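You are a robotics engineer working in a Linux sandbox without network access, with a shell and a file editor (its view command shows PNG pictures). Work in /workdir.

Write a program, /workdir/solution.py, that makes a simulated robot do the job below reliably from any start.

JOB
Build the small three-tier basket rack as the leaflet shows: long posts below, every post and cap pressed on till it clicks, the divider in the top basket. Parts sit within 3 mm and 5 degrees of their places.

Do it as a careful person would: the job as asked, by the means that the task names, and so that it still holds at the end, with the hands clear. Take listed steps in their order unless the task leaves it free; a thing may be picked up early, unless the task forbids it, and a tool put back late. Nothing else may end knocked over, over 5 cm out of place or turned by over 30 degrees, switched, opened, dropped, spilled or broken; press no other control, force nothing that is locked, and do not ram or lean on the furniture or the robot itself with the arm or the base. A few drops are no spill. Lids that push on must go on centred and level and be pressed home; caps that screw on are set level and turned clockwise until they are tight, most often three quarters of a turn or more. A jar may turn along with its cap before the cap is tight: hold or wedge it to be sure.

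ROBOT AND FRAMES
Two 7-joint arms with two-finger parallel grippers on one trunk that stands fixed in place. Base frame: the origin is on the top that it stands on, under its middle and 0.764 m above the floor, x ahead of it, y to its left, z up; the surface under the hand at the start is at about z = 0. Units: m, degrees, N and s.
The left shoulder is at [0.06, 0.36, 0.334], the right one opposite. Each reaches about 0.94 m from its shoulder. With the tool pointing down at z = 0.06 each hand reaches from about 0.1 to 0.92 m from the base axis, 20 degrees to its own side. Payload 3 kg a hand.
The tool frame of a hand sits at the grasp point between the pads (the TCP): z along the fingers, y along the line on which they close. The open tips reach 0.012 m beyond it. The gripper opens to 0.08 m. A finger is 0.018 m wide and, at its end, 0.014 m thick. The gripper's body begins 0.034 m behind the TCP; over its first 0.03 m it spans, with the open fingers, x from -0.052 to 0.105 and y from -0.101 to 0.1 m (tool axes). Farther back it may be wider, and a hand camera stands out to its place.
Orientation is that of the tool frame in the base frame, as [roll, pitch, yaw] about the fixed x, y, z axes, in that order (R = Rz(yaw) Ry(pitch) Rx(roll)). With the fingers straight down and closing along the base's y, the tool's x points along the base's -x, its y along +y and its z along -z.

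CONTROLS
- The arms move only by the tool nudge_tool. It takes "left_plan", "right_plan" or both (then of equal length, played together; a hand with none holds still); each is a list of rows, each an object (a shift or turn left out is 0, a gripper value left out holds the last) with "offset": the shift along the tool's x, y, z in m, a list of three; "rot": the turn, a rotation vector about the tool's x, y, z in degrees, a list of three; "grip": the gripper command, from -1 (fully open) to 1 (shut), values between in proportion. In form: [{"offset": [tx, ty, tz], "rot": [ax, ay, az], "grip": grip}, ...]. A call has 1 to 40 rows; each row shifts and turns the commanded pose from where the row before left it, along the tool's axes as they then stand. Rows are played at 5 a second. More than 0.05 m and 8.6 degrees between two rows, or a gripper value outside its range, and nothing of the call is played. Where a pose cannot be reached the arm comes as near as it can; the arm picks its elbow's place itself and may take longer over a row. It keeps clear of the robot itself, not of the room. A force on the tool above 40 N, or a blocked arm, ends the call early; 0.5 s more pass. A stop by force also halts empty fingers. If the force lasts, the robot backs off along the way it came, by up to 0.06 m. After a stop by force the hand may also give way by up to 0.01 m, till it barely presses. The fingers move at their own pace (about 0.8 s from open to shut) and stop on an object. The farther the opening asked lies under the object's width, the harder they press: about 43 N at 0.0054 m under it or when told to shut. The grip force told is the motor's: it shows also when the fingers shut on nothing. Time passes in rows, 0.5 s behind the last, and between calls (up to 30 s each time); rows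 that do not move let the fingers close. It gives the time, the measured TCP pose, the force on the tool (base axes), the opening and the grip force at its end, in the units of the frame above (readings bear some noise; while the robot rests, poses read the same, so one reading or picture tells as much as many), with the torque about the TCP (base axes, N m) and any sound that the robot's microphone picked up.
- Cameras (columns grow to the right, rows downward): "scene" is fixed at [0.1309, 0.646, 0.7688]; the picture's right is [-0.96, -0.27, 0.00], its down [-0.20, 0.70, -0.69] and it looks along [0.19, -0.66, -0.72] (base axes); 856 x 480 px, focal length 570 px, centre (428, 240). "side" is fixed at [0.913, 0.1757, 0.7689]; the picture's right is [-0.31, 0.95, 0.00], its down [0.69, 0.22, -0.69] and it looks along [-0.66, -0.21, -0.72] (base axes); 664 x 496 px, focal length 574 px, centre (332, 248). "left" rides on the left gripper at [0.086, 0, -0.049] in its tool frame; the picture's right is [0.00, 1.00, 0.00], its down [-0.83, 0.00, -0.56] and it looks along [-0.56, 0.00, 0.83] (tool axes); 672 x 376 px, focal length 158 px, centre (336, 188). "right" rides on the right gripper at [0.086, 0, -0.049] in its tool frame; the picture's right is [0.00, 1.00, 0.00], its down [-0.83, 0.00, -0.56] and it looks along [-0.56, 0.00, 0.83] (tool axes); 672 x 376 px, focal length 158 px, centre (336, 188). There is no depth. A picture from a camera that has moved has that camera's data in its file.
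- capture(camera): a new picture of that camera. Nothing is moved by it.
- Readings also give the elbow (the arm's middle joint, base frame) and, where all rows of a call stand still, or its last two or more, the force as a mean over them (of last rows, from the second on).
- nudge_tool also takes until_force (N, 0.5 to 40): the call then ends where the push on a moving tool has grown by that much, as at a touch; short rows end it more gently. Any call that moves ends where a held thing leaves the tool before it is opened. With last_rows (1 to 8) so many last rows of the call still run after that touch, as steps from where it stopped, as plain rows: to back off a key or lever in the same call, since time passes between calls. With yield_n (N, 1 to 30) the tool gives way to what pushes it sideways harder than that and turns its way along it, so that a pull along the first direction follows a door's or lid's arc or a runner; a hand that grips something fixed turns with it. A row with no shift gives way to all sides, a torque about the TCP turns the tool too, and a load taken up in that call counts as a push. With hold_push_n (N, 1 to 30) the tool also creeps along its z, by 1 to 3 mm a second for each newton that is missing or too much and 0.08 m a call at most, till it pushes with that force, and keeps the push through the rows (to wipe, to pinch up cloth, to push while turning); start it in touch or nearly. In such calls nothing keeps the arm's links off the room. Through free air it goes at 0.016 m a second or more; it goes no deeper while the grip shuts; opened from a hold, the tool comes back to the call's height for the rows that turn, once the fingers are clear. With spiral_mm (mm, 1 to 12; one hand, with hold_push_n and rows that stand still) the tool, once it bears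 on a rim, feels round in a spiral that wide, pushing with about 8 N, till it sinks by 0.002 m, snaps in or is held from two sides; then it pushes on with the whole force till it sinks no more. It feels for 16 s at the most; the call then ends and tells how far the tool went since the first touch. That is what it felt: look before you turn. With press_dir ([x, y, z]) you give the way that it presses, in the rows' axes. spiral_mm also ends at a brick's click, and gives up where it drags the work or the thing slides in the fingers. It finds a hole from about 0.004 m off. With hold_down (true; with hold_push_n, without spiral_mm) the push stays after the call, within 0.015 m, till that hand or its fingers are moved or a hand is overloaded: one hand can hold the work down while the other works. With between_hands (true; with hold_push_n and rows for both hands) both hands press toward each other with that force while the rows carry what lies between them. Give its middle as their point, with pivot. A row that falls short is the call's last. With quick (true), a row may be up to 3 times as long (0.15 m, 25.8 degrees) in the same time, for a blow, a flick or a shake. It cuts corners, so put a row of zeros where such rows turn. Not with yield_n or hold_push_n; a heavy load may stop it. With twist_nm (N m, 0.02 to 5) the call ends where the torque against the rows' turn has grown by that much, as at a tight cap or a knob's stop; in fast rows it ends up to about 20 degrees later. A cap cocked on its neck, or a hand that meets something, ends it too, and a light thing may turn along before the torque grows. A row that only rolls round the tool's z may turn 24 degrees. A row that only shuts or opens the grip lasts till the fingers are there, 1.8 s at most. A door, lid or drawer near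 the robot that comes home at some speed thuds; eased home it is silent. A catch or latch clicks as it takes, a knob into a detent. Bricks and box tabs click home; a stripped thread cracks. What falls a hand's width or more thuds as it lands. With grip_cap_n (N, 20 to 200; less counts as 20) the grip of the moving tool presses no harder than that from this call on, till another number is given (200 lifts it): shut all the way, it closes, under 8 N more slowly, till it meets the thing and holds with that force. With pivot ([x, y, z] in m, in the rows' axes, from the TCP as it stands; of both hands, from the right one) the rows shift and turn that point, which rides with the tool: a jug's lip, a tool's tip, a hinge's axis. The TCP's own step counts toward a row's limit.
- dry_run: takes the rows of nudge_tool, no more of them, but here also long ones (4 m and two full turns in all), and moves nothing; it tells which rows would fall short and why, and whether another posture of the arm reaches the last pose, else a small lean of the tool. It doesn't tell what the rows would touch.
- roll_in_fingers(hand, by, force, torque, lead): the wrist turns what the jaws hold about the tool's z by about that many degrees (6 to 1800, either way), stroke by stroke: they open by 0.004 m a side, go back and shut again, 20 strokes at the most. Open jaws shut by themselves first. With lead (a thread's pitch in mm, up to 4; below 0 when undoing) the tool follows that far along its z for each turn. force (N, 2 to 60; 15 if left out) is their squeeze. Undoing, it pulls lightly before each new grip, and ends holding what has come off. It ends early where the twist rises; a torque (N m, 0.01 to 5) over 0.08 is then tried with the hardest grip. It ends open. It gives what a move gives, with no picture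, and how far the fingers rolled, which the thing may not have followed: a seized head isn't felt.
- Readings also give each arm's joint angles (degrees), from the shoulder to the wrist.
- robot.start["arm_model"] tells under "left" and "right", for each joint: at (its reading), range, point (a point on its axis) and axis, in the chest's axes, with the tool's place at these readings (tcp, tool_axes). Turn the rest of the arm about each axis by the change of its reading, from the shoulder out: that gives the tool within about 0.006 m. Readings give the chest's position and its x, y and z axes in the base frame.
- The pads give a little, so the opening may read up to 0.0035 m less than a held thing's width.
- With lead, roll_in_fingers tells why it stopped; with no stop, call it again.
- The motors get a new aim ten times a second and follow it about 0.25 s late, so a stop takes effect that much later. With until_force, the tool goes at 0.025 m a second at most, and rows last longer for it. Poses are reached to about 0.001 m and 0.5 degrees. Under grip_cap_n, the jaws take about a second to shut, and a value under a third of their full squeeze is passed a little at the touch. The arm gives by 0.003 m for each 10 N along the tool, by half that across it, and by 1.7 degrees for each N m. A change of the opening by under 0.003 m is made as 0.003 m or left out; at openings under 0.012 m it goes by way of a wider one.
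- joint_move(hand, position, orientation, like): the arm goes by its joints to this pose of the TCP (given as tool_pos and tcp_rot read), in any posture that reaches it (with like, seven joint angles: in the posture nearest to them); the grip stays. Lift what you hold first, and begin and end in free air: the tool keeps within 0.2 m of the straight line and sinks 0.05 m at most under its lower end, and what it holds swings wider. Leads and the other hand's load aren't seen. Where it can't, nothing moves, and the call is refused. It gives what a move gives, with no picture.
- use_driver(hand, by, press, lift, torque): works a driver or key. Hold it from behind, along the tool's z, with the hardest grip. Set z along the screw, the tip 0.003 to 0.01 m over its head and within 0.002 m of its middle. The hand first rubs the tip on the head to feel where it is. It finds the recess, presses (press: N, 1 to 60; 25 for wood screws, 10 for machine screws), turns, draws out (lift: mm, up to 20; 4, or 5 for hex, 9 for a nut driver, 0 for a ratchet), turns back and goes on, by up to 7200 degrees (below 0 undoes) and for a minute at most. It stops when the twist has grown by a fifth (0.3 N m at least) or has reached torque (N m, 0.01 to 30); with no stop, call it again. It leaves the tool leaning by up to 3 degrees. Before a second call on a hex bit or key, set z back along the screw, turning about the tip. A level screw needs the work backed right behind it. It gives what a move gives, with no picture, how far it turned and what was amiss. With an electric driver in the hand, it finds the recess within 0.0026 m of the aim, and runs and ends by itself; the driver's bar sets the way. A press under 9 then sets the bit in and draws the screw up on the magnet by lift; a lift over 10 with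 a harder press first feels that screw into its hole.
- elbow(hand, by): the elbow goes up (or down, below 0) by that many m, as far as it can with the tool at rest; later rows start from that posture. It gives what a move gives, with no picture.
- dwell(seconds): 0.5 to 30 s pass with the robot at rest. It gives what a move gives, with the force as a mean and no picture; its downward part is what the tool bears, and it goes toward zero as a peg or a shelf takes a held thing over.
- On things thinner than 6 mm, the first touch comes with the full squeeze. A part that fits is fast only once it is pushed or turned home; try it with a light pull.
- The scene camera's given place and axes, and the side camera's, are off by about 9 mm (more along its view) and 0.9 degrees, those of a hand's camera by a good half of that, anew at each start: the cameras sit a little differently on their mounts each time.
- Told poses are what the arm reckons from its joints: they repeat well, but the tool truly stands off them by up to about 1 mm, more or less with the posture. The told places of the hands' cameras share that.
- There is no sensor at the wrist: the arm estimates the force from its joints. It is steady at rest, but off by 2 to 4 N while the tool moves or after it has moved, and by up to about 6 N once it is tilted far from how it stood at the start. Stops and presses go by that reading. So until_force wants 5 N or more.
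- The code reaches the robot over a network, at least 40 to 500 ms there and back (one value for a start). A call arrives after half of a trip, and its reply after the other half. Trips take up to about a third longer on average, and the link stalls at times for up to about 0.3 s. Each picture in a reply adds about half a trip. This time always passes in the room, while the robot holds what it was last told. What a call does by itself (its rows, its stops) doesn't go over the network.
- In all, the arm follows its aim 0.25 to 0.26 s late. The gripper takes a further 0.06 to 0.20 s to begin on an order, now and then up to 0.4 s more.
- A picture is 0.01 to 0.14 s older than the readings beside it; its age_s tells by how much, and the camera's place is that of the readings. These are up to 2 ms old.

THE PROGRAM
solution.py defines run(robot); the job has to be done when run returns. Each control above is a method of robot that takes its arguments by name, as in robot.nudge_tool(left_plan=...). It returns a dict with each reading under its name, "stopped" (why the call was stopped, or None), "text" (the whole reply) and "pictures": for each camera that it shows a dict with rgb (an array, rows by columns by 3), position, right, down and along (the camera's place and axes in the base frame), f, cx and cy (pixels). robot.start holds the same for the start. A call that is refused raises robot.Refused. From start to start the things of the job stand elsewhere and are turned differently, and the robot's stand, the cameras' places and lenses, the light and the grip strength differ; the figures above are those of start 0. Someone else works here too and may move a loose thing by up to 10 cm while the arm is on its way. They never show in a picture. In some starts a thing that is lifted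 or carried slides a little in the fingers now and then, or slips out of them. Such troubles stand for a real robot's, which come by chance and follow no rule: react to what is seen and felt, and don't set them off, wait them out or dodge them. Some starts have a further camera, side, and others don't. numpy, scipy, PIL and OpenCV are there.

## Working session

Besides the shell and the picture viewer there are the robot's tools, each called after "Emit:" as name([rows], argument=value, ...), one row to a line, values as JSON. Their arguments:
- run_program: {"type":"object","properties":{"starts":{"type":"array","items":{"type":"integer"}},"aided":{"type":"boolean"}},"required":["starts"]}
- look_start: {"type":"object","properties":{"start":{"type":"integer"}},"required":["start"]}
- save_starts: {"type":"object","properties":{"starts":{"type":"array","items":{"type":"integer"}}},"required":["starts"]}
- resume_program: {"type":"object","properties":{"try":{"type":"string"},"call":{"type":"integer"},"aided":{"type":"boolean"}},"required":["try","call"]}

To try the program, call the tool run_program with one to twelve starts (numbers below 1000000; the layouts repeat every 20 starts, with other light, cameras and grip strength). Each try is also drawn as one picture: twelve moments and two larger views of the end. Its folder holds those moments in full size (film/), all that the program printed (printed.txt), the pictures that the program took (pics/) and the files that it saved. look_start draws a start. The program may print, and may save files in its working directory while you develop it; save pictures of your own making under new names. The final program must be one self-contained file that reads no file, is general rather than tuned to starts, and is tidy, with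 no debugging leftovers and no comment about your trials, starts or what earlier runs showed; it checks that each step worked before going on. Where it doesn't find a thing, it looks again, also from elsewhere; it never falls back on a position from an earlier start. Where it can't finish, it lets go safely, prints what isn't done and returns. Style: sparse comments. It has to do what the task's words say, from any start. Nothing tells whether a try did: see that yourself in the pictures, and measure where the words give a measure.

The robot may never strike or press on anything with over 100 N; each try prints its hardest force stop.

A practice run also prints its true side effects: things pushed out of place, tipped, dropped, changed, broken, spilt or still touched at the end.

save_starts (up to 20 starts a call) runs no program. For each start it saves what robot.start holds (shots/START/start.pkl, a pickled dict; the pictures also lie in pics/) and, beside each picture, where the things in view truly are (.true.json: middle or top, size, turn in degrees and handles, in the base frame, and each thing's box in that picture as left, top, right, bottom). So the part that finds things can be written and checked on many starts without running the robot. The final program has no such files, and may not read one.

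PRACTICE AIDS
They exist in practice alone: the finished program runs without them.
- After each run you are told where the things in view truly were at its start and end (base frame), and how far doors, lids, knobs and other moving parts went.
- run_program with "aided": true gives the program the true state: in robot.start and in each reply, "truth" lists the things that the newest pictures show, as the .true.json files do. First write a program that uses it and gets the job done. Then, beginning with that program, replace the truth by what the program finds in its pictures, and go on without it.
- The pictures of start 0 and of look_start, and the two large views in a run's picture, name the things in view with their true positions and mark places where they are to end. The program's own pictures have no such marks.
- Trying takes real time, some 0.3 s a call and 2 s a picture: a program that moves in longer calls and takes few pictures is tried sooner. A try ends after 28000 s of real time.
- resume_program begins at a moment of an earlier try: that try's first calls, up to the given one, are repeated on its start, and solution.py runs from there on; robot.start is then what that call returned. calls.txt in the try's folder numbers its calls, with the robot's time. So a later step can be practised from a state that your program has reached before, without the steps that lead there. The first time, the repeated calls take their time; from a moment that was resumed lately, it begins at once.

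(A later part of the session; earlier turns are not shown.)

```bash
cd /workdir; cat src/d_arm.py; cat tail.py; cat inj.py; cat mk.sh
```

```text
class Arm:
    def __init__(self, link, name):
        self.link, self.name = link, name
        self.side = 1 if name == 'left' else -1
        self.camera = Camera()
        start = link.reply
        model = start['arm_model'][name]
        chest = pose(start['chest position'], np.array(start['chest axes']).T)
        self.zero, self.range = np.array(model['at']), np.array(model['range'])
        self.points, self.axes = apply(chest, model['point']), unit(np.array(model['axis']) @ chest[:3, :3].T)
        self.tip = chest @ pose(model['tcp'], np.array(model['tool_axes']).T)
        self.bias = np.zeros(3)
        self.aim = self.T

    def reading(self, key):
        return self.link.reply[f'{self.name}_{key}']

    @property
    def T(self):
        return pose(self.bias + self.reading('tool_pos'), turn('xyz', self.reading('tcp_rot')))

    @property
    def joints(self):
        return np.array(self.reading('joint angles'))

    @property
    def opening(self):
        return self.reading('gripper_width')

    @property
    def push(self):
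        return self.reading('ft_force')[2]

    def forward(self, q):
        """Joint points, joint axes and tool poses for many postures at once."""
        R, p = np.tile(np.eye(3), (len(q), 1, 1)), np.zeros((len(q), 3))
        points, axes = [], []
        for point, axis, angle in zip(self.points, self.axes, np.radians(q - self.zero).T):
            points.append(R @ point + p)
            axes.append(R @ axis)
            R = R @ Rotation.from_rotvec(angle[:, None] * axis).as_matrix()
            p = points[-1] - R @ point
        return np.stack(points, 1), np.stack(axes, 1), R @ self.tip[:3, 3] + p, R @ self.tip[:3, :3]

    def solve(self, poses, seed=None):
        """Elbow-up postures for many tool poses, the joints' points and axes, and the room (degrees) to the stops."""
        poses = np.asarray(poses)
        q = np.tile([0.0, -10.0, 0.0, 135.0, 0.0, 55.0, 0.0], (len(poses), 1))
        outward = poses[:, :3, 3] - self.points[0]
        bearing = np.degrees(np.arctan2(outward[:, 1], outward[:, 0]))
        q[:, 0], q[:, 2] = -self.side * 0.75 * bearing, -self.side * 0.25 * bearing
        yaw = np.degrees(np.arctan2(-poses[:, 0, 1], poses[:, 1, 1]))
        middle = self.range[6].mean()
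        q[:, 6] = (self.side * (yaw - bearing) - middle + 180) % 360 - 180 + middle
        if seed is not None:
            q[:] = seed
        for _ in range(12):
            points, axes, p, R = self.forward(q)
            error = np.c_[poses[:, :3, 3] - p,
                          0.3 * Rotation.from_matrix(poses[:, :3, :3] @ R.transpose(0, 2, 1)).as_rotvec()]
            J = np.concatenate([np.cross(axes, p[:, None] - points), 0.3 * axes], 2)
            step = J @ np.linalg.solve(J.transpose(0, 2, 1) @ J + 1e-4 * np.eye(6), error[..., None])
            q += np.clip(np.degrees(step[..., 0]), -20, 20)
        room = np.minimum(q - self.range[:, 0], self.range[:, 1] - q).min(1)
        return q, points, axes, np.where(np.linalg.norm(error, axis=1) < 0.002, room, -90.0)

    def balls(self, joints, axes):
        """The middles of balls that cover the wrist and the forearm, whose end juts out to the inner side."""
        wrist, back, inward = joints[:, 4], joints[:, 3] - joints[:, 4], -self.side * axes[:, 5]
        heel = joints[:, 6] + axes[:, 6] * ((wrist - joints[:, 6]) * axes[:, 6]).sum(1, keepdims=True)
        forearm = [(0, 0), (0, 0.04), (0, 0.08), (0.18, 0.065), (0.18, 0.02), (0.36, 0.035), (0.55, 0), (0.75, 0), (1, 0)]
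        return np.stack([wrist + back * s + inward * d for s, d in forearm]
                        + [(wrist + heel) / 2, heel, (heel + joints[:, 6]) / 2, joints[:, 6]], 1)

    def skin(self, T):
        """Points on the hand, the wrist and the forearm, with the tool at T."""
        ball = np.array(lathe([(0.06 * np.cos(a), 0.06 * np.sin(a)) for a in np.linspace(-1.3, 1.3, 7)], sides=14))
        hand = np.vstack([Solid(box(*b), 0.01).edges[:, 0] for b in HAND])
        return np.vstack([apply(T, hand)] + [ball + middle for middle in self.balls(*self.solve([T])[1:3])[0]])

    def between(self, A, B):
        """Tool poses from A to B, turning about the vertical the way that the wrist allows."""
        twist = Rotation.from_matrix(B[:3, :3] @ A[:3, :3].T).as_quat()
        yaw = (np.degrees(2 * np.arctan2(twist[2], twist[3])) + 180) % 360 - 180
        if abs(yaw) > 20:
            q = self.solve([A, B])[0]
            wanted = self.side * (q[1] - q[0]) @ np.array([-1, 0, -1, 0, 0, 0, 1])
            yaw += 360 * round((wanted - yaw) / 360)
        rest = Rotation.from_matrix(turn('z', -yaw) @ B[:3, :3] @ A[:3, :3].T).as_rotvec()
        shift = B[:3, 3] - A[:3, 3]
        n = int(max(np.linalg.norm(shift) / 0.035, (abs(yaw) + np.degrees(np.linalg.norm(rest))) / 8)) + 1
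        return [pose(A[:3, 3] + shift * s, turn('z', yaw * s) @ Rotation.from_rotvec(rest * s).as_matrix() @ A[:3, :3])
                for s in np.arange(1, n + 1) / n]

    def rows(self, poses):
        rows = []
        for A, B in zip([self.aim] + poses, poses):
            step = inverse(A) @ B
            rows.append({'offset': step[:3, 3].tolist(),
                         'rot': Rotation.from_matrix(step[:3, :3]).as_rotvec(degrees=True).tolist()})
        return rows

    def play(self, poses, opening=None, **options):
        """Runs through the poses; False where the arm was stopped."""
        start = self.aim
        for i in range(0, len(poses), 40):
            rows = self.rows(poses[i:i + 40])
            if opening is not None:
                rows[0]['grip'] = float(np.clip(1 - opening / 0.04, -1, 1))
            reply = self.link.call('nudge_tool', **{f'{self.name}_plan': rows}, **options)
            self.aim = poses[i:i + 40][-1]
            if 'leant on' in reply['text'] and poses[-1][2, 3] <= start[2, 3]:
                self.aim = self.T
                raise Trouble(f'the {self.name} arm touched something')
            if reply['stopped']:
                self.aim = self.T
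                return False
        return True

    def line(self, goal, step=0.035, **options):
        error = difference(goal, self.aim)
        n = int(max(np.linalg.norm(error[:3]) / step, np.degrees(np.linalg.norm(error[3:])) / 8)) + 1
        return self.play([displaced(self.aim, error * s) for s in np.arange(1, n + 1) / n], **options)

    def move(self, goal, **options):
        """Moves straight through free air."""
        if not self.play(self.between(self.aim, goal) + [goal], **options):
            raise Trouble(f'{self.name} arm: {self.link.reply["stopped"]}')
        error = difference(goal, self.T)
        if np.linalg.norm(error[:3]) > 0.003 or np.linalg.norm(error[3:]) > 0.02:
            self.aim = self.T
            if np.linalg.norm(error[:3]) > 0.015 or np.linalg.norm(error[3:]) > 0.1 or not self.line(goal):
                raise Trouble(f'the {self.name} arm falls short')

    def cross(self, goal, **options):
        """A long move, in stages; the elbow wanders on the way and is brought back after each."""
        poses = self.between(self.aim, goal)
        for stage in np.array_split(np.arange(len(poses)), len(poses) // 14 + 1):
            self.move(poses[stage[-1]], **options)
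            self.take_posture(self.solve([self.T])[0][0])

    def take_posture(self, joints):
        """Swings the elbow to where the plans expect it, if the robot finds a way there."""
        if abs(joints - self.joints).max() > 8:
            try:
                reply = self.link.call('joint_move', hand=self.name, position=list(self.reading('tool_pos')),
                                       orientation=list(self.reading('tcp_rot')), like=list(map(float, joints)))
            except self.link.robot.Refused:
                return
            self.aim = self.T
            if reply['stopped']:
                raise Trouble(f'{self.name} arm: {reply["stopped"]}')

    def settle(self, goal, within):
        """Steers to the goal, making up for the joints' friction."""
        free = self.push
        for gain in (1.0, 1.0, 0.8, 0.6, 0.8, 0.6, 0.8):
            error = difference(goal, self.T)
            if np.linalg.norm(error * (1, 1, 0.4, 0.05, 0.05, 0.05)) < within:
                break
            if not self.line(displaced(self.aim, error * gain), step=0.015) or self.push > free + 8:
                raise Trouble(f'the {self.name} hand met something')

    def sink(self, depth, force, step=0.004):
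        """Goes straight down till it meets that force; False if it does."""
        return self.line(raised(self.aim, -depth), step=step, until_force=force)

    def rise(self, height, step=0.012):
        goal = raised(self.aim, height)
        if not any(self.line(goal, step=step) for _ in range(3)):
            raise Trouble(f'the {self.name} hand is caught')

    def ease(self):
        """Takes the push off without leaving the spot."""
        self.line(displaced(self.aim, difference(self.T, self.aim) * 0.9), step=0.02)

    def press(self, most, travel):
        """Pushes straight down, harder and harder, till there is a click; False if none comes."""
        start, clicks = self.T, self.link.clicks
        while self.link.clicks == clicks and self.push < most and self.T[2, 3] > start[2, 3] - travel:
            # The arm gives sideways under load, which would tip the rack.
            steady = displaced(self.aim, difference(start, self.T) * (1, 1, 0, 1, 1, 1))
            if not self.line(raised(steady, -0.0014 if self.push < most - 8 else -0.0008)):
                break
        return self.link.clicks > clicks

    def grip(self, opening):
        return self.play([self.aim], opening)

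    def look(self):
        """Takes a picture, and from then on reckons the tool's place as the camera does."""
        view = View(self.link.robot.capture(camera=self.name)['pictures'][self.name], self.camera, self.opening)
        change = view.tool[:3, 3] - self.T[:3, 3]
        self.bias, self.aim = self.bias + change, shifted(self.aim, change)
        return view


class Link:
    """The robot, its latest readings, and the clicks it has heard."""

    def __init__(self, robot):
        self.robot, self.reply, self.clicks = robot, robot.start, 0

    def call(self, control, **arguments):
        self.reply = getattr(self.robot, control)(**arguments)
        self.clicks += any(line.startswith('heard') and ('snap' in line or 'click' in line)
                           for line in self.reply['text'].splitlines())
        return self.reply


# ---- development logging (not part of the final program)
import pickle, traceback, time as _time
np.set_printoptions(precision=2, suppress=True, linewidth=200)
_log = []; _views = []; _S = {'n': 0, 'job': None}
def log(*a):
    with open('log.txt', 'a') as f: print(*a, file=f)
def _mm(v): return np.round(np.asarray(v) * 1000, 1)
def _d(A, B):
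    d = difference(A, B); return np.r_[d[:3] * 1000, np.degrees(d[3:])].round(1)
_call = Link.call
def call(self, control, **k):
    r = _call(self, control, **k); _S['n'] += 1
    if r['time'] > 1650: raise RuntimeError('development time limit')
    h = k.get('hand') or ('left' if 'left_plan' in k else 'right' if 'right_plan' in k or not (_S['job'] and getattr(_S['job'], 'arm', None)) else _S['job'].arm.name)
    odd = [l for l in r['text'].splitlines() if ':' not in l or not (l.startswith(('left_', 'right_', 'chest', 'time', 'truth', 'things')))]
    odd = [l for l in odd if 'joints allow' not in l]
    log(f"  #{_S['n']} t{r['time']:.0f} {h[0]}{len(k.get(h + '_plan', [])) or control} {_mm(r[h + '_tool_pos'])} F{np.round(r[h + '_ft_force'], 1)} w{r[h + '_gripper_width'] * 1000:.1f}",
        f"u{k['until_force']}" if 'until_force' in k else '', np.round(r[h + '_joint angles']).astype(int) if (len(k.get(h + '_plan', [])) > 8 or control != 'nudge_tool') and 'until_force' not in k else '', ' | '.join(odd)[:200])
    return r
Link.call = call
_look = Arm.look
def look(self):
    b = self.bias.copy(); rob = self.link.robot; cap = rob.capture; got = []
    class P:
        def capture(s, **k): got.append(cap(**k)); return got[0]
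    self.link.robot = P()
    try: v = _look(self)
    finally: self.link.robot = rob
    _S['n'] += 1; v.n = _S['n']; v.hand = self.name; v.truth = got[0].get('truth'); v.opening = self.opening; _S['view'] = v
    log(f"  #{_S['n']} look {self.name} bias{_mm(self.bias)}")
    return v
Arm.look = look
def _snap(tag):
    j = _S['job']; v = _S.get('view')
    if v is None or j.world.board is None: return
    rec = dict(tag=tag, n=v.n, hand=v.hand, opening=v.opening, seat=v.camera.seat.copy(), wood=v.camera.wood, truth=v.truth, told=v.told,
               parts=[(p.kind, p.T.copy(), 'rack' if p in j.world.rack else 'held' if p is j.held else 'loose') for p in j.world.parts],
               extra=[{k: x for k, x in vars(p).items() if k not in ('kind', 'T', 'shape')} for p in j.world.parts],
               arms=[dict({k: x for k, x in vars(a).items() if k not in ('link', 'camera')}, camera=dict(vars(a.camera))) for a in j.world.arms], arm=j.arm and j.arm.name,
               board=dict(vars(j.world.board)), to_do=[(k, list(T)) for k, T in j.world.to_do], hold=j.hold, calls=_S['n'], holders=j.world.holders)
    with open('snaps.pkl', 'ab') as f: pickle.dump(rec, f)
def restore(robot, rec):
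    j = Job.__new__(Job); j.link = Link(robot); arms = []; _S['job'] = j; _S['n'] = rec['calls']
    j.link.call('dwell', seconds=0.5)
    for d in rec['arms']:
        a = Arm.__new__(Arm); vars(a).update(d); a.link = j.link; a.camera = Camera(); vars(a.camera).update(d['camera']); arms.append(a)
        if a.aim is None: a.aim = a.T
    w = j.world = World(arms); w.board = Board.__new__(Board); vars(w.board).update(rec['board']); w.to_do = rec['to_do']; w.holders = rec['holders']
    j.held = j.helper = j.trying = None; j.tours = 2; j.hold = rec['hold']; j.arm = {a.name: a for a in arms}.get(rec['arm'])
    for (k, T, where), extra in zip(rec['parts'], rec['extra']):
        p = Part(k, T); vars(p).update(extra); (w.rack if where == 'rack' else w.loose).append(p)
        if where == 'held': j.held = p
    return j
def _wrap(name, after=None):
    f = getattr(Job, name)
    def g(self, *a, **k):
        _S['job'] = self; t = _time.process_time()
        info = ''
        if a and isinstance(a[0], Move):
            m = a[0]; T = m.part.T @ m.grasp
            info = f'{m.part.kind} {_mm(m.part.middle)} {m.arm.name} cost {m.cost:.1f} yaw {np.degrees(np.arctan2(-T[0, 1], T[1, 1])):.0f} pitch {np.degrees(np.arcsin(-T[2, 0])):.0f}'
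        if name != 'sight': log(f'{name} {info}')
        hold = self.hold
        try: r = f(self, *a, **k)
        except Trouble as e:
            log(f'TROUBLE in {name}: {e}'); _snap(name + ' trouble'); raise
        if after: after(self, hold, r)
        _snap(name)
        return r
    setattr(Job, name, g)
_jlook = Job.look
def jlook(j):
    hold = j.hold; v = _jlook(j)
    if j.held: log(f'  sight hold change {_d(j.hold, hold)}'); _snap('sight')
    return v
Job.look = jlook
_track = Job.track_rack
def track(j, views, *a, **k):
    r = _track(j, views, *a, **k); T = j.world.rack[0].T
    log(f'  rack {_mm(T[:3, 3])} {heading(T):.1f} lean {lean(T):.1f} share {r:.2f} views {len(views)}'); return r
Job.track_rack = track
def _mounted(j, *_):
    p = j.world.rack[-1]; log('  mounted', p.kind, 'clicked', p.clicked, f'rack {_mm(j.world.rack[0].T[:3, 3])} {heading(j.world.rack[0].T):.1f}')
_adopt = Job.adopt
def adopt(j, part):
    kind, slots = j.world.to_do[0]
    if kind == part.kind and slots and np.linalg.norm((part.middle - j.world.rack[0].middle)[:2]) < 0.115: log('  note adopt', kind, 'apart', min(round(1000 * apart(kind, j.world.rack[0].T @ T, part.T), 1) for T in slots), _d(part.T, j.world.rack[0].T @ slots[0])[:5])
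    return _adopt(j, part)
Job.adopt = adopt
def _listed(j, *_):
    log('  parts', [(p.kind, _mm(p.middle).round().astype(int).tolist(), round(lean(p.T))) for p in j.world.loose], 'missing', j.world.missing())
for _n, _a in (('first_survey', None), ('update', None), ('find', _listed), ('take', None), ('put_down', None), ('mount', _mounted), ('let_go', None), ('back_off', None), ('press_pair', None)):
    if hasattr(Job, _n): _wrap(_n, _a)
_run = run
def run(robot):
    try: experiment(restore(robot, pickle.loads(STATE))) if 'STATE' in globals() else _run(robot)
    except Exception:
        log(traceback.format_exc()); print(traceback.format_exc()[-600:])
    print('cpu', round(_time.process_time()), 'calls', _S['n'])

# ---- development only: let the held part go somewhere on its way
_rng = np.random.default_rng(); _D = {'rows': None}
_call1 = Link.call
def _dropping(self, control, **k):
    j = _S['job']
    key = j and j.arm and f'{j.arm.name}_plan'
    if control != 'nudge_tool' or not j or not j.held or _D['rows'] is None or key not in k or 'until_force' in k or not j.gripped():
        return _call1(self, control, **k)
    rows = k[key]
    if len(rows) <= _D['rows']:
        _D['rows'] -= len(rows); return _call1(self, control, **k)
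    n = _D['rows']; _D['rows'] = None
    rows = [dict(r) for r in rows[:n + 3]]; rows[n]['grip'] = float(1 - (GRIPPED[j.held.kind] + 0.012) / 0.04)
    log(f'  note INJECT {j.held.kind}')
    _call1(self, control, **{key: rows})
    self.reply = dict(_call1(self, control, **{key: [{'grip': 1.0}]}), stopped='the held thing left the tool')
    return self.reply
Link.call = _dropping
#!/bin/sh
cd /workdir; cat src/*.py tail.py $@ > solution.py; python3 -m py_compile solution.py && echo built
```

```bash
cd /workdir; cat src/b_vision.py
```

```text
CAMERA = pose((0.086, 0, -0.049), turn('y', -34.2) @ turn('z', 90))
PALM_ROW = 305
SWELL = 0.5
HOLD_DOUBT = {'long post': (0.5, 0.5, 0.2, 0.3, 1.5, 0.01), 'short post': (0.5, 0.5, 0.2, 0.3, 1.5, 0.01),
              'cap': (0.2, 0.3, 1, 0.3, 1, 0.01), 'basket': (3, 1.5, 2, 3, 3, 1), 'divider': (1, 0.7, 1.5, 0.5, 3, 0.5),
              'sideways': (1, 0.3, 1.5, 0.3, 1.5, 0.01)}


class Camera:
    """What is learnt about a hand camera: its true seat on the mount, and the board's colour in it."""

    def __init__(self):
        self.seat = np.eye(4)
        self.wood = (0.6, 0.26)


class View:
    def __init__(self, picture, camera, opening):
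        u, _, vt = np.linalg.svd(np.array([picture['right'], picture['down'], picture['along']]).T)
        self.told = pose(picture['position'], u @ vt)
        self.tool = self.told @ inverse(CAMERA)
        self.camera = camera
        self.f, self.centre = picture['f'], np.array([picture['cx'], picture['cy']]) - 0.5
        self.rgb = picture['rgb'].astype(np.float32)
        logs = np.log(cv2.GaussianBlur(self.rgb, (0, 0), 0.6) + 3)
        self.warm, self.red = logs[..., 0] - logs[..., 2], logs[..., 0] - logs[..., 1]
        self.fingers = np.array([box(*b) for b in finger_boxes(opening)]).reshape(2, -1, 3)
        self.grade()

    @property
    def T(self):
        return self.told @ self.camera.seat

    def grade(self):
        """Rates each pixel as basket pink, as white plastic, as wood and as free of the hand."""
        warm, red = self.warm - self.camera.wood[0], self.red - self.camera.wood[1]
        self.pink = np.clip((red - warm / 2 - 0.22) / 0.3, 0, 1)
        self.solid_pink = cv2.morphologyEx(self.pink, cv2.MORPH_CLOSE, np.ones((5, 5)))
        self.white = np.clip((-warm - 0.12) / 0.26, 0, 1) * np.clip(1 - self.pink * 2, 0, 1)
        self.white *= np.clip((self.rgb.mean(2) - 25) / 20, 0, 1) * np.clip((warm + 1.0) / 0.15, 0, 1)
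        self.wood = np.exp(-(warm / 0.22) ** 4 - ((red - warm / 2) / 0.1) ** 4)
        self.free = self.uncovered([apply(self.tool, finger) for finger in self.fingers])
        self.free[PALM_ROW:] = 0

    def uncovered(self, hulls, margin=1):
        mask = np.ones(self.warm.shape, np.float32)
        for hull in hulls:
            pixels, local = self.project(hull)
            pixels = pixels[local[:, 2] > 0.01]
            if len(pixels):
                cv2.fillConvexPoly(mask, cv2.convexHull(pixels.round().astype(np.int32)), 0)
        return cv2.erode(mask, np.ones((3, 3)), iterations=margin)

    def project(self, points):
        local = apply(inverse(self.T), points)
        depth = local[..., 2]
        pixels = local[..., :2] / np.maximum(depth, 1e-3)[..., None] * self.f + self.centre
        return np.where(depth[..., None] > 0.01, pixels, -999.0), local

    @staticmethod
    def read(image, pixels, method=cv2.INTER_LINEAR):
        pixels = np.clip(pixels, -999, 9999).astype(np.float32)
        return cv2.remap(image, pixels[..., 0], pixels[..., 1], method)


def outline(view, part, scene):
    """The part's edges that the view should show: points, tangent-plane normals, weights, crease flags."""
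    eye = apply(inverse(part.T), view.T[:3, 3])
    rows = []
    for index, solid in enumerate(part.shape.solids):
        point, step, first, second = solid.edges.transpose(1, 0, 2)
        a, b = ((point - eye) * first).sum(1), ((point - eye) * second).sum(1)
        normal = unit(first * abs(b)[:, None] + second * abs(a)[:, None])
        rows.append(np.c_[point, step, normal, np.full(len(a), index)][a * b < 0])
    point, step, facing = part.shape.creases.transpose(1, 0, 2)
    shows = (unit(eye - point) * facing).sum(1) > 0.25
    rows.append(np.c_[point, step, unit(np.cross(step, point - eye)), np.full(len(step), -1)][shows])
    rows = np.vstack(rows)
    owner, points, normals = rows[:, 9], apply(part.T, rows[:, :3]), rows[:, 6:9] @ part.T[:3, :3].T
    rays = points - view.T[:3, 3]
    reach = np.linalg.norm(rays, axis=1)
    weights = np.linalg.norm(np.cross(rows[:, 3:6] @ part.T[:3, :3].T, unit(rays)), axis=1) / reach * view.f
    keep = view.read(view.free, view.project(points)[0][None])[0] > 0.9
    beside = rays + normals * (2.0 * reach / view.f)[:, None]
    for other in [part] + [p for p in scene if p is not part]:
        local = inverse(other.T)
        eye, middle = apply(local, view.T[:3, 3]), apply(local, part.middle)
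        if other is not part and other.shape.pink and other.shape.solids[1].entry(middle, UP[None])[0] == 0:
            ways = beside @ local[:3, :3].T
            crossing = eye[:2] - ways[:, :2] * eye[2] / ways[:, 2:]
            keep &= (eye[2] + ways[:, 2] > 0) | (abs(crossing) < MOUTH[:2]).all(1)
            continue
        for index, solid in enumerate(other.shape.solids):
            test = keep & (owner != index) & ((owner >= 0) | (index > 1)) if other is part else keep
            entry = solid.entry(eye, beside[test] @ local[:3, :3].T)
            blends = (other.shape.pink == part.shape.pink) & (owner[test] >= 0)
            keep[np.flatnonzero(test)[entry < np.where(blends, np.inf, 1.0)]] = False
    return points[keep], normals[keep], np.minimum(weights[keep], 3.0) / 3.0, owner[keep] < 0


class Edges:
    """A part's edges in one view, each with the place where the picture shows it."""

    def __init__(self, view, part, scene, reach):
        self.view, self.part, self.swell = view, part, 0.0
        points, normals, self.expected, crease = outline(view, part, scene)
        self.points, self.outer = apply(inverse(part.T), points), ~crease
        self.normal = unit((normals @ view.T[:3, :3])[:, :2])
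        self.found, self.weight = view.project(points)[0], np.zeros(len(points))
        if not len(points):
            return
        steps = np.arange(-reach - 2, reach + 2.01, 0.5)
        line = self.found[:, None] + self.normal[:, None] * steps[:, None]
        tangent = (self.normal[:, ::-1] * (1, -1))[:, None]
        colour = sum(view.read(view.rgb, line + tangent * k, cv2.INTER_CUBIC) for k in (-0.8, 0, 0.8)) / 3
        match = view.read(view.pink if part.shape.pink else view.white, line)
        inside, outside = match[:, :-8], match[:, 8:]
        # A change of brightness alone may be shading, so it counts for little at an outline.
        own = unit(colour[:, :-8])
        change = colour[:, 6:-2] - colour[:, 2:-6]
        change -= np.where(crease, 0.0, 0.75)[:, None, None] * own * (change * own).sum(2, keepdims=True)
        strength = np.linalg.norm(change, axis=2) * 100 / (colour[:, 4:-4].mean(2) + 30)
        gate = np.clip(inside * 2, 0, 1) * np.clip(0.35 + 1.5 * (inside - outside), 0, 1)
        gate[crease] = np.minimum(inside, outside)[crease]
        peak = (strength[:, 1:-1] >= strength[:, :-2]) & (strength[:, 1:-1] > strength[:, 2:])
        sure = (gate * strength ** 2 / (strength ** 2 + 8.0 ** 2))[:, 1:-1] * peak
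        best = (sure * np.exp(-0.5 * (steps[5:-5] / reach) ** 2)).argmax(1)
        i = np.arange(len(best))
        a, b, c = (strength[i, best + k] for k in range(3))
        offset = steps[best + 5] + np.clip(0.25 * (a - c) / np.minimum(a - 2 * b + c, -1e-6), -0.25, 0.25)
        self.found = self.found + self.normal * offset[:, None]
        self.weight = self.expected * sure[i, best] * np.where(crease, 0.6, 1.0)

    def errors(self):
        """Pixel errors, the edge points, and the errors' gradients by those points."""
        points = apply(self.part.T, self.points)
        pixels, local = self.view.project(points)
        depth = np.maximum(local[:, 2:], 0.01)
        gradient = np.c_[self.normal, -(self.normal * local[:, :2]).sum(1, keepdims=True) / depth] * self.view.f / depth
        return ((pixels - self.found) * self.normal).sum(1), points, gradient @ self.view.T[:3, :3].T


class Body:
    """Parts that move as one in a fit, with the doubt in their pose (mm and degrees, about the given frame)."""

    def __init__(self, parts, doubt, frame=None, shown=None):
        self.parts, self.shown = parts, parts if shown is None else shown
        self.start = self.T = pose(parts[0].middle) if frame is None else frame
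        scale = np.r_[np.full(3, 1e-3), np.full(3, np.pi / 180)] * doubt
        self.stiffness = np.kron(np.eye(2), self.T[:3, :3]).T / scale[:, None]

    def move(self, step):
        moved = displaced(self.T, step)
        for part in self.parts:
            part.T = moved @ inverse(self.T) @ part.T
        self.T = moved


def fit(bodies, views, scene, reaches=(5, 3, 2, 2), cameras=()):
    """Moves the bodies (and reseats the cameras) till their edges lie on those in the views."""
    size = 6 * (len(bodies) + len(cameras))
    seat_stiffness = np.diag(1 / np.array([0.006, 0.006, 0.012, 0.012, 0.012, 0.012]))
    for reach in reaches:
        edges = [(i, Edges(v, p, scene, reach)) for i, b in enumerate(bodies) for p in b.shown for v in views]
        for width in (0.6 * reach, 0.35 * reach, 0.2 * reach):
            H, g = np.zeros((size, size)), np.zeros(size)
            priors = [(b.stiffness, difference(b.T, b.start)) for b in bodies]
            priors += [(seat_stiffness, difference(c.seat, np.eye(4))) for c in cameras]
            for i, (stiffness, strain) in enumerate(priors):
                H[6 * i:6 * i + 6, 6 * i:6 * i + 6] = stiffness.T @ stiffness
                g[6 * i:6 * i + 6] = stiffness.T @ stiffness @ strain
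            for i, e in edges:
                error, points, gradient = e.errors()
                J = np.zeros((len(error), size))
                J[:, 6 * i:6 * i + 6] = np.c_[gradient, np.cross(points - bodies[i].T[:3, 3], gradient)]
                if e.view.camera in cameras:
                    k, axes = 6 * (len(bodies) + cameras.index(e.view.camera)), e.view.told[:3, :3]
                    J[:, k:k + 6] = -np.c_[gradient @ axes, np.cross(points - e.view.T[:3, 3], gradient) @ axes]
                weight = e.weight / (1 + ((error + e.swell * e.outer) / width) ** 2) / (0.22 * reach) ** 2
                # Blur swells an outline by an amount that depends on its background; that is fitted out.
                outer = weight * e.outer
                firmness, pull = outer.sum() + SWELL ** -2, J.T @ outer
                e.swell = -(outer @ error) / firmness
                H += J.T @ (J * weight[:, None]) - np.outer(pull, pull) / firmness
                g += J.T @ (error * weight) + pull * e.swell
            step = -np.linalg.solve(H, g)
            for i, body in enumerate(bodies):
                body.move(step[6 * i:6 * i + 6])
            for i, camera in enumerate(cameras, len(bodies)):
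                camera.seat = displaced(camera.seat, step[6 * i:6 * i + 6])


def support(parts, views, scene):
    """How much of the parts' outline the views confirm, and how much they should show (in 3 px lengths)."""
    seen = expected = 0.0
    for e in (Edges(view, part, scene, 2) for part in parts for view in views):
        good = np.clip(2.2 * e.weight, 0, e.expected) * np.exp(-(e.errors()[0] / 1.1) ** 4)
        seen, expected = seen + good[e.outer].sum(), expected + e.expected[e.outer].sum()
    return seen, expected


def share(parts, views, scene):
    seen, expected = support(parts, views, scene)
    return seen / (expected + 2.0)


def slide(view, post):
    """How far along itself a held post is off: its shoulder, in the hand's shadow, ends in a step to light."""
    front = unit(apply(inverse(post.T), view.T[:3, 3]) * (1, 1, 0)) * RADIUS[post.kind]
    shifts = np.arange(-0.012, 0.006, 0.0001)
    heights = (LENGTH[post.kind] - SPIGOT - CHAMFER + shifts)[:, None] * UP
    lines = np.array([turn('z', yaw) @ front + heights for yaw in range(-15, 16, 5)])
    light = np.log(view.read(view.rgb.mean(2), view.project(apply(post.T, lines))[0], cv2.INTER_CUBIC).mean(0) + 20)
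    step = -ndimage.gaussian_filter1d(light, 5, order=1)
    return shifts[step.argmax()] if step.max() > 0.002 else 0.0


def fit_held(view, part, scene):
    """Measures a part in the fingers, where it may have slid or swung a little."""
    from_above = view.tool[:3, 2] @ part.T[:3, 2] < -0.8
    doubt = HOLD_DOUBT[part.kind if from_above or part.kind not in ROUND else 'sideways']
    for _ in range(2):
        if 'post' in part.kind and from_above:
            part.T = part.T @ pose(UP * slide(view, part))
        fit([Body([part], doubt, upright(view.tool, part.T[:3, 2]))], [view], scene, (8, 5, 3, 2))
```

```bash
cd /workdir; cat src/c_find.py; cat y3.py; cat sh.sh; cat lg.py
```

```text
CELL = 0.002
GRID = np.stack(np.meshgrid(np.arange(0.08, 0.7, CELL), np.arange(-0.6, 0.6, CELL), [0.0], indexing='ij'), -1)[:, :, 0]
COARSE = GRID[::2, ::2]


def section(views, cells, layers, masks, doubt=0.1):
    """A map of the cells: the mean of the layers over the views that see each, the nearer counting more."""
    total, weights = 0.0, doubt
    for view, layer, mask in zip(views, layers, masks):
        pixels, local = view.project(cells)
        weight = view.read(mask, pixels) * 0.1 / (0.04 + (local ** 2).sum(-1))
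        total, weights = total + weight * view.read(layer, pixels), weights + weight
    return (total / weights).astype(np.float32)


def unhidden(views, parts):
    hulls = [hull for part in parts for hull in part.hulls]
    return [view.free * view.uncovered(hulls) for view in views]


def learn_wood(camera, views):
    """Takes the commonest warm colour in front of the robot for the board's."""
    samples = []
    for view in views:
        pixels = view.project(GRID[40:220:2, 100:-100:2] + UP * BOARD_Z)[0]
        warm, red, free = (view.read(image, pixels) for image in (view.warm, view.red, view.free))
        samples.append(np.c_[warm.ravel(), red.ravel()][((free > 0.9) & (red - warm / 2 < 0.12)).ravel()])
    samples = np.vstack(samples)
    camera.wood = np.median(samples[samples[:, 0] > np.percentile(samples[:, 0], 80) - 0.25], 0).tolist()
    for view in views:
        view.grade()


class Board:
    def __init__(self, views):
        wood = section(views, GRID + UP * BOARD_Z, [v.wood for v in views], [v.free * (1 - v.pink) for v in views])
        wood = ndimage.binary_opening(wood > 0.5)
        labels, count = ndimage.label(ndimage.binary_dilation(wood, iterations=2))
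        labels *= wood
        sizes = np.bincount(labels.ravel())[1:]
        if not count or sizes.max() * CELL ** 2 < 0.04:
            raise Trouble('the board is not in sight')
        cells = GRID[labels == sizes.argmax() + 1][:, :2].astype(np.float32)
        middle, size, angle = cv2.minAreaRect(cells)
        quarters = round(angle / 90)
        self.T = pose((*middle, BOARD_Z), turn('z', angle - 90 * quarters))
        self.half = np.roll(size, quarters) / 2
        steps = np.linspace(-1, 1, 15)
        self.top = apply(self.T, [(x * self.half[0], y * self.half[1], 0) for x in steps for y in steps])
        self.leaflet = self.behind(0.01, 25, 0)

    def margin(self, points):
        """How far the points lie inside its edges."""
        return (self.half - abs(apply(inverse(self.T), points)[..., :2])).min(-1)

    def behind(self, gap, slope, skew):
        """A plane that leans back from beyond the far edge; its x axis points away from the robot."""
        return self.T @ pose((self.half[0] + gap, 0, -BOARD_Z), turn('z', skew) @ turn('y', slope))

    def find_leaflet(self, views, masks):
        """Its plane is the one on which the views agree about the printed pictures."""
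        sheet = np.stack(np.meshgrid(0.0, np.arange(-0.2, 0.2, 0.003), np.arange(0.02, 0.24, 0.003)), -1)[:, 0]

        def discord(setting):
            pixels = [v.project(apply(self.behind(*setting), sheet))[0] for v in views]
            seen = np.array([View.read(mask, p) for mask, p in zip(masks, pixels)])
            pink = np.array([View.read(v.pink, p) for v, p in zip(views, pixels)]) * seen
            return 1 - (pink * (pink.sum(0) - pink)).sum() / ((pink ** 2 * (seen.sum(0) - seen)).sum() + 1e-6)

        rough = min(product(np.arange(0.0, 0.08, 0.008), range(15, 41, 5), [0]), key=discord)
        simplex = rough + np.vstack([np.zeros(3), np.diag([0.006, 3, 2])])
        best = optimize.minimize(discord, rough, method='Nelder-Mead',
                                 options={'initial_simplex': simplex, 'xatol': 0.1, 'fatol': 1e-3})
        if best.fun < 0.3:
            self.leaflet = self.behind(*best.x)

    def ground(self, points):
        """The height of the board or the table under the points."""
        return np.where(self.margin(points) > -0.002, BOARD_Z, 0.0)

    def headroom(self, points):
        """Distances from the ground, and from the leaflet and whatever may stand behind and beside the board."""
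        x, y, z = np.moveaxis(apply(inverse(self.T), points), -1, 0)
        clutter = np.maximum(np.minimum(self.half[0] - x, self.half[1] - abs(y)) + 0.045, z - 0.06)
        ends = (self.half[1] + 0.1 - abs(y)) * 0.87 + z * 0.5
        around = np.minimum.reduce([clutter, ends, -apply(inverse(self.leaflet), points)[..., 0]])
        return points[..., 2] - self.ground(points), np.maximum(around, z - 0.36)


def basket_spots(views, z):
    """Poses at which a pink rim seems to lie at height z, the likeliest first."""
    pink = section(views, COARSE + UP * z, [v.solid_pink for v in views], [v.free for v in views])
    offsets = np.stack(np.meshgrid(*[np.arange(-36, 37) * 2 * CELL] * 2, indexing='ij'), -1)
    yaws, scores = np.arange(0, 180, 3), []
    for yaw in yaws:
        outside = (abs(offsets @ turn('z', yaw)[:2, :2]) - RIM).max(-1)
        rim, around = (outside < 0) & (outside > -0.02), (outside > 0.002) & (outside < 0.018)
        scores.append(cv2.filter2D(pink ** 2, -1, rim / rim.sum() - around / around.sum()))
    best, which, spots = np.max(scores, 0), np.argmax(scores, 0), []
    while best.max() > 0.3 and len(spots) < 6:
        cell = np.unravel_index(best.argmax(), best.shape)
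        spots.append(pose(COARSE[cell] + UP * z, turn('z', yaws[which[cell]])))
        best[np.linalg.norm(COARSE - COARSE[cell], axis=-1) < 0.12] = 0
    return spots


def standing(kind, T):
    """A basket that stands level on the board, about at that pose."""
    return Part(kind, pose((*T[:2, 3], BOARD_Z + SHAPES[kind].height), turn('z', heading(T))))


def resting(part, reach=5.0):
    """A body for a part that lies on a level top: free to slide, and to turn unless that changes nothing."""
    spin = 0.01 if part.kind in ROUND and lean(part.T) < 5 else reach
    return Body([part], (reach, reach, 0.5, 0.01, 0.01, spin))


def nearest(views, point, count):
    sees = [v for v in views if v.read(v.free, v.project(np.array([[point]]))[0])[0, 0] > 0.9]
    return sorted(sees, key=lambda v: np.linalg.norm(v.T[:3, 3] - point))[:count]


def white_spots(views, board, hidden_by):
    """Round and slim white patches just over the board: (place, heading, slim)."""
    masks = [mask * (1 - v.pink) * cv2.erode(1 - v.uncovered([board.top]), np.ones((7, 7)))
             for v, mask in zip(views, unhidden(views, hidden_by))]
    white = section(views, GRID + UP * (BOARD_Z + 0.008), [v.white for v in views], masks)
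    offsets = np.stack(np.meshgrid(*[np.arange(-24, 25) * CELL] * 2, indexing='ij'), -1)

    def contrast(core, around):
        return cv2.filter2D(white, -1, core / core.sum() - around / around.sum())

    radius, yaws = np.linalg.norm(offsets, axis=-1), np.arange(0, 180, 7.5)
    blobs = contrast(radius < 0.007, (radius > 0.012) & (radius < 0.02))[None]
    bars = [abs(offsets @ turn('z', yaw)[:2, :2]).transpose(2, 0, 1) for yaw in yaws]
    bars = np.array([contrast((u < 0.045) & (v < 0.004), (u < 0.045) & (v > 0.011) & (v < 0.018)) for u, v in bars])
    spots = []
    for scores, least, apart in ((blobs, 0.18, 7), (bars, 0.25, 21)):
        best = scores.max(0)
        for i, j in zip(*np.nonzero((best == ndimage.maximum_filter(best, apart)) & (best > least))):
            spots.append((GRID[i, j] + UP * BOARD_Z, yaws[scores[:, i, j].argmax()], scores is bars))
    return spots


def overlap(a, b):
    """Whether two parts would take up much of the same room."""
    gaps = cKDTree(apply(a.T, a.shape.skin)).query(apply(b.T, b.shape.skin))[0]
    return (gaps < 0.005).mean() > 0.3


def adrift(part):
    """A body for a part that may lie in any way."""
    return Body([part], (5, 5, 5, 8, 8, 0.01 if part.kind in ROUND else 8), pose(part.middle, part.T[:3, :3]))


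def merit(part, body, views, scene, reaches):
    """Fits the part, and tells by how much the views bear it out; below 0 if they do not."""
    close = nearest(views, part.middle, 8)
    fit([body(part)], close, scene, reaches)
    seen, expected = support([part], close, scene)
    return seen - 0.42 * (expected + 10)


def find_standing(views, board, scene, wanted):
    """Tries each wanted kind upright at each white spot, and keeps what the views bear out best."""
    found, wanted = [], [kind for kind in wanted if kind != 'basket']
    spots = white_spots(views, board, [p for p in scene if not p.shape.pink]) if wanted else []
    tried = [Part(kind, pose(spot, turn('z', yaw))) for spot, yaw, slim in spots
             for kind in sorted(set(wanted)) if slim == (kind == 'divider')]
    for rating, part in sorted(((merit(p, resting, views, scene, (4, 2)), p) for p in tried), key=lambda r: -r[0]):
        if rating > 0 and part.kind in wanted and not any(overlap(other, part) for other in found):
            found.append(part)
            wanted.remove(part.kind)
    return found


def unexplained(views, board, scene, pink):
    """Rates the space over the board by how well the views bear out a further part of that colour in each cell."""
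    if pink:
        layers, masks = [4 * v.solid_pink - 3 for v in views], unhidden(views, scene)
    else:
        backdrop = [board.top] + [hull for p in scene if p.shape.pink for hull in p.hulls]
        layers = [v.white - 3 * v.wood - 0.5 * v.pink for v in views]
        masks = [mask * (1 - v.uncovered(backdrop, 0))
                 for v, mask in zip(views, unhidden(views, [p for p in scene if not p.shape.pink]))]
    layers = [cv2.dilate(layer, np.ones((3, 3))) for layer in layers]
    space = np.stack([section(views, COARSE + UP * z, layers, masks, 2.0) for z in np.arange(0, 0.33, 2 * CELL)], -1)
    return np.where(board.margin(COARSE)[..., None] > -0.08, space, -1)


def likely_poses(kind, space, count=6):
    """Distinct poses at which the part would fill well rated cells, found by climbing from many random ones."""
    rng, cells = np.random.default_rng(0), np.argwhere(space > 0.7 * max(space.max(), 0.3))
    if not len(cells):
        return []
    middle = Part(kind, np.eye(4)).middle
    probes = rng.permutation(SHAPES[kind].skin)[:80] - middle
    probes -= np.clip(probes, -0.002, 0.002)

    def rate(places, turns):
        points = places[:, None] + probes @ turns.transpose(0, 2, 1) - COARSE[0, 0]
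        return ndimage.map_coordinates(space, points.transpose(2, 0, 1) / (2 * CELL), order=1, cval=-1).mean(1)

    turns = Rotation.from_quat(rng.normal(size=(20000, 4))).as_matrix()
    places = COARSE[0, 0] + rng.choice(cells, len(turns)) * 2 * CELL - (turns @ rng.choice(probes, len(turns))[..., None])[..., 0]
    rating = rate(places, turns)
    for step in np.geomspace(1, 0.05, 150):
        best = np.argsort(-rating)[:400]
        places, turns, rating = places[best], turns[best], rating[best]
        moved = places + rng.normal(size=places.shape) * 0.008 * step
        turned = Rotation.from_rotvec(rng.normal(size=places.shape) * 0.15 * step).as_matrix() @ turns
        new = rate(moved, turned)
        better = new > rating
        places[better], turns[better], rating[better] = moved[better], turned[better], new[better]
    poses = []
    for i in np.argsort(-rating):
        T = pose(places[i] - turns[i] @ middle, turns[i])
        if rating[i] > 0.05 and len(poses) < count and all(apart(kind, T, other) > 0.015 for other in poses):
            poses.append(T)
    return poses


def apart(kind, A, B):
    """How far a part's corners lie from each other in the two poses, its symmetries aside."""
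    corners = np.outer([0, LENGTH[kind]], UP) if kind in ROUND else SHAPES[kind].vertices
    return min(np.linalg.norm(apply(A @ pose(rotation=turn('z', yaw)), corners) - apply(B, corners), axis=1).max()
               for yaw in (0, 180))


def find_fallen(views, board, scene, wanted):
    """Finds wanted parts in whatever way they lie."""
    found, wanted = [], list(wanted)
    for pink in (True, False):
        while kinds := sorted({kind for kind in wanted if (kind == 'basket') == pink}):
            known = scene + found
            space = unexplained(views, board, known, pink)
            tried = [Part(kind, T) for kind in kinds for T in likely_poses(kind, space)]
            rated = [(merit(p, adrift, views, known, (8, 8, 5, 3, 2) if pink else (5, 3, 2)), p) for p in tried]
            rated = [(rating, p) for rating, p in rated if rating > 0 and not any(overlap(q, p) for q in known)]
            if not rated:
                break
            found.append(max(rated, key=lambda r: r[0])[1])
            wanted.remove(found[-1].kind)
    return found


def right_way_up(cap, views, scene):
    """A cap looks much the same lying as standing, so both are tried."""
    ways = [np.eye(3)] + [turn('z', yaw) @ turn('y', 90) for yaw in range(0, 360, 45)]
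    tried = [Part('cap', pose(cap.middle - axes[:, 2] * LENGTH['cap'] / 2, axes)) for axes in ways]
    others = [p for p in scene if p is not cap]
    ratings = [merit(p, adrift, views, others, (3, 2)) for p in tried]
    cap.T = tried[np.argmax(ratings * np.r_[1.15, np.ones(8)])].T


def bed(part, views, scene):
    """Sets a part squarely on the board or on a basket's floor, if it lies about so."""
    axis = part.T[:3, 2]
    square = unit(axis * (1, 1, 0)) if part.kind in ROUND and lean(part.T) > 45 else UP
    swing = Rotation.align_vectors([square], [axis])[0].as_matrix()
    level = Part(part.kind, pose(part.middle, swing) @ pose(-part.middle) @ part.T)
    for z in [BOARD_Z] + [p.span[0] + FLOOR for p in scene if p is not part and p.covers(part.middle)]:
        T = raised(level.T, z - level.span[0])
        if apart(part.kind, T, part.T) < 0.0035:
            part.T = T
            fit([resting(part)], nearest(views, part.middle, 8), scene, (3, 2))
from fa import *
rng=np.random.default_rng(int(sys.argv[1]))
RUNS=['021_start%d'%s for s in (40,56,58,52,42,43)]
def states(kind):
    for run in RUNS:
      R=load(run)
      for i,r in enumerate(R):
        if r['tag']=='take' and any(k==kind and w=='held' for k,T,w in r['parts']):
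            nxt=[q for q in R[i+1:] if q['tag']=='let_go'][0]
            a=[T for k,T,w in r['parts'] if w=='held'][0][:3,3]; z=[x for x in nxt['arms'] if x['name']==nxt['arm']][0]['aim'][:3,3]
            yield r,a,z
def scenario(kind,S):
    r,a,z=S[rng.integers(len(S))]; w=world_of(r); w.holders=r['holders']; part=[p for p in w.loose if p.where=='held'][0]; room=w.room(part)
    while True:
        c=a+(z-a)*rng.uniform(0,1)**1.5+rng.normal(size=3)*0.045; R=turn('z',rng.uniform(0,360))@turn('y',90)
        ax=c+np.outer(np.linspace(-0.5,0.5,7)*LENGTH[kind],R[:,2]); c[2]=w.board.ground(ax).max()+RADIUS[kind]
        part.T=pose(c-R[:,2]*LENGTH[kind]/2,R); sk=apply(part.T,part.shape.skin)
        if room.tree.query(sk)[0].min()<0.003 or apply(inverse(w.board.leaflet),sk)[:,0].max()>0: continue
        if any((p.shape.pink and p.span[0]<0.02 and (abs(apply(inverse(p.T),sk)[:,:2])<(0.085,0.053)).all(1).any()) for p in w.parts): continue
        return w,part
def feasible(w,part,skews,tips,opening,pitches=(-25,-12,0,15,30,45),rolls=(0,),on_top=False):
    k=part.kind; hs=[0.011] if k=='cap' else np.linspace(0.008,LENGTH[k]-SPIGOT-0.006,5).tolist()+[LENGTH[k]-0.01]*on_top
    ahead=np.degrees(np.arctan2(part.T[1,2],part.T[0,2])); room=w.room(part)
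    P=[pose(apply(part.T,UP*z)+UP*(overreach(p)+t-RADIUS[k]+abs(np.sin(np.radians(ro)))*(opening/2+0.0145)),pointing(ahead+s+side,p,ro)) for z,s,side,p,t,ro in product(hs,skews,(0,180),pitches,tips,rolls)]
    return any(np.isfinite(room.easiest(a,P,opening)[0]) for a in w.arms)
if __name__=='__main__':
  for kind in sys.argv[3:]:
    kind=kind.replace('_',' '); S=list(states(kind)); res=[]
    for n in range(int(sys.argv[2])):
        w,part=scenario(kind,S)
        if kind=='cap':
            a=feasible(w,part,range(0,180,15),[0.0015],0.032); b=a or feasible(w,part,range(0,180,10),[0.0015,0.006],0.030)
            c=b or feasible(w,part,range(0,180,10),[0.0015],0.030,rolls=(-10,10)); d=c
        else:
            a=feasible(w,part,(0,-20,20,-40,40),[0.0015],0.044); b=a or feasible(w,part,(0,-10,10),[0.0015,0.0055],0.028) or feasible(w,part,(-20,20,-30,30,-40,40),[0.0055],0.044)
            c=b or feasible(w,part,(-50,50,-60,60),[0.0055],0.068); d=c
        e=d or feasible(w,part,range(0,180,10),[2*RADIUS[kind]],0.0,(-35,-25,-12,0,15,30,45,60),on_top=True)
        f=e or feasible(w,part,range(0,180,10),[2*RADIUS[kind]],0.0,(-25,0,30),rolls=(-20,20),on_top=True)
        res.append((a,b,c,e,f,w.board.margin(part.middle)>0))
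    print(kind,'base,tips,skew/roll,touch,touch+roll,onboard',np.mean(res,0))
show () 
{ 
    awk -v a=$2 -v b=$3 '{ if (match($0,/^  #[0-9]+/)) n=substr($0,4,RLENGTH-3)+0; if (n>=a && n<=b) print }' runs/$1/log.txt | grep -v '#.* look ' | cut -c1-${4:-190}
}
# python3 lg.py RUN [all] : compact event log
import sys,re,glob
for d in [f'/workdir/runs/{sys.argv[1]}_start{s}' for s in sys.argv[2:]] or sorted(glob.glob(f'/workdir/runs/{sys.argv[1]}*')):
    print('==',d.split('/')[-1]); out=[]; last=''
    try: L=open(d+'/log.txt').read().splitlines()
    except OSError: continue
    for l in L:
        m=re.match(r'  #(\d+) t(\d+)',l)
        if m:
            last=f'#{m[1]}'
            if 'heard' in l: out.append('*'+l.split('heard:')[1].split('|')[0].strip())
            if 'stopped' in l and 'as much as was asked' not in l: out.append(f'[{last} '+l[l.index('stopped'):][:90]+']')
        elif l.startswith('take'):
            w=l.split(); out.append(f"\n{last} take {l[5:].split('[')[0]}{'L' if 'left' in l else 'R'} c{w[w.index('cost')+1]}")
        elif l.startswith('  sight'):
            v=[float(x) for x in l.split('[')[1].split(']')[0].split()]; big=max(map(abs,v[:3]))>1.5 or max(map(abs,v[3:]))>2
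            out.append('s'+(str(v) if big else ''))
        elif l.startswith('  mounted'):
            out.append('ok')
        elif l.startswith('TROUBLE'): out.append(f'\n{last} '+l)
        elif l.startswith(('put_down','press_pair')): out.append(('\n'+last+' ' if l[1]=='r' else '')+l.strip())
        elif l.startswith('  parts'): out.append('upd missing'+l.split('missing')[1])
        elif l.startswith('Traceback') or 'Error' in l: out.append('\n'+l)
        elif l.startswith('  note dry'): out.append('d')
        elif l.startswith('  note'): out.append(l[6:])
    print(' '.join(out)); print('end',[l[:14] for l in L if l.startswith('  #') and ' t' in l][-1:])
```

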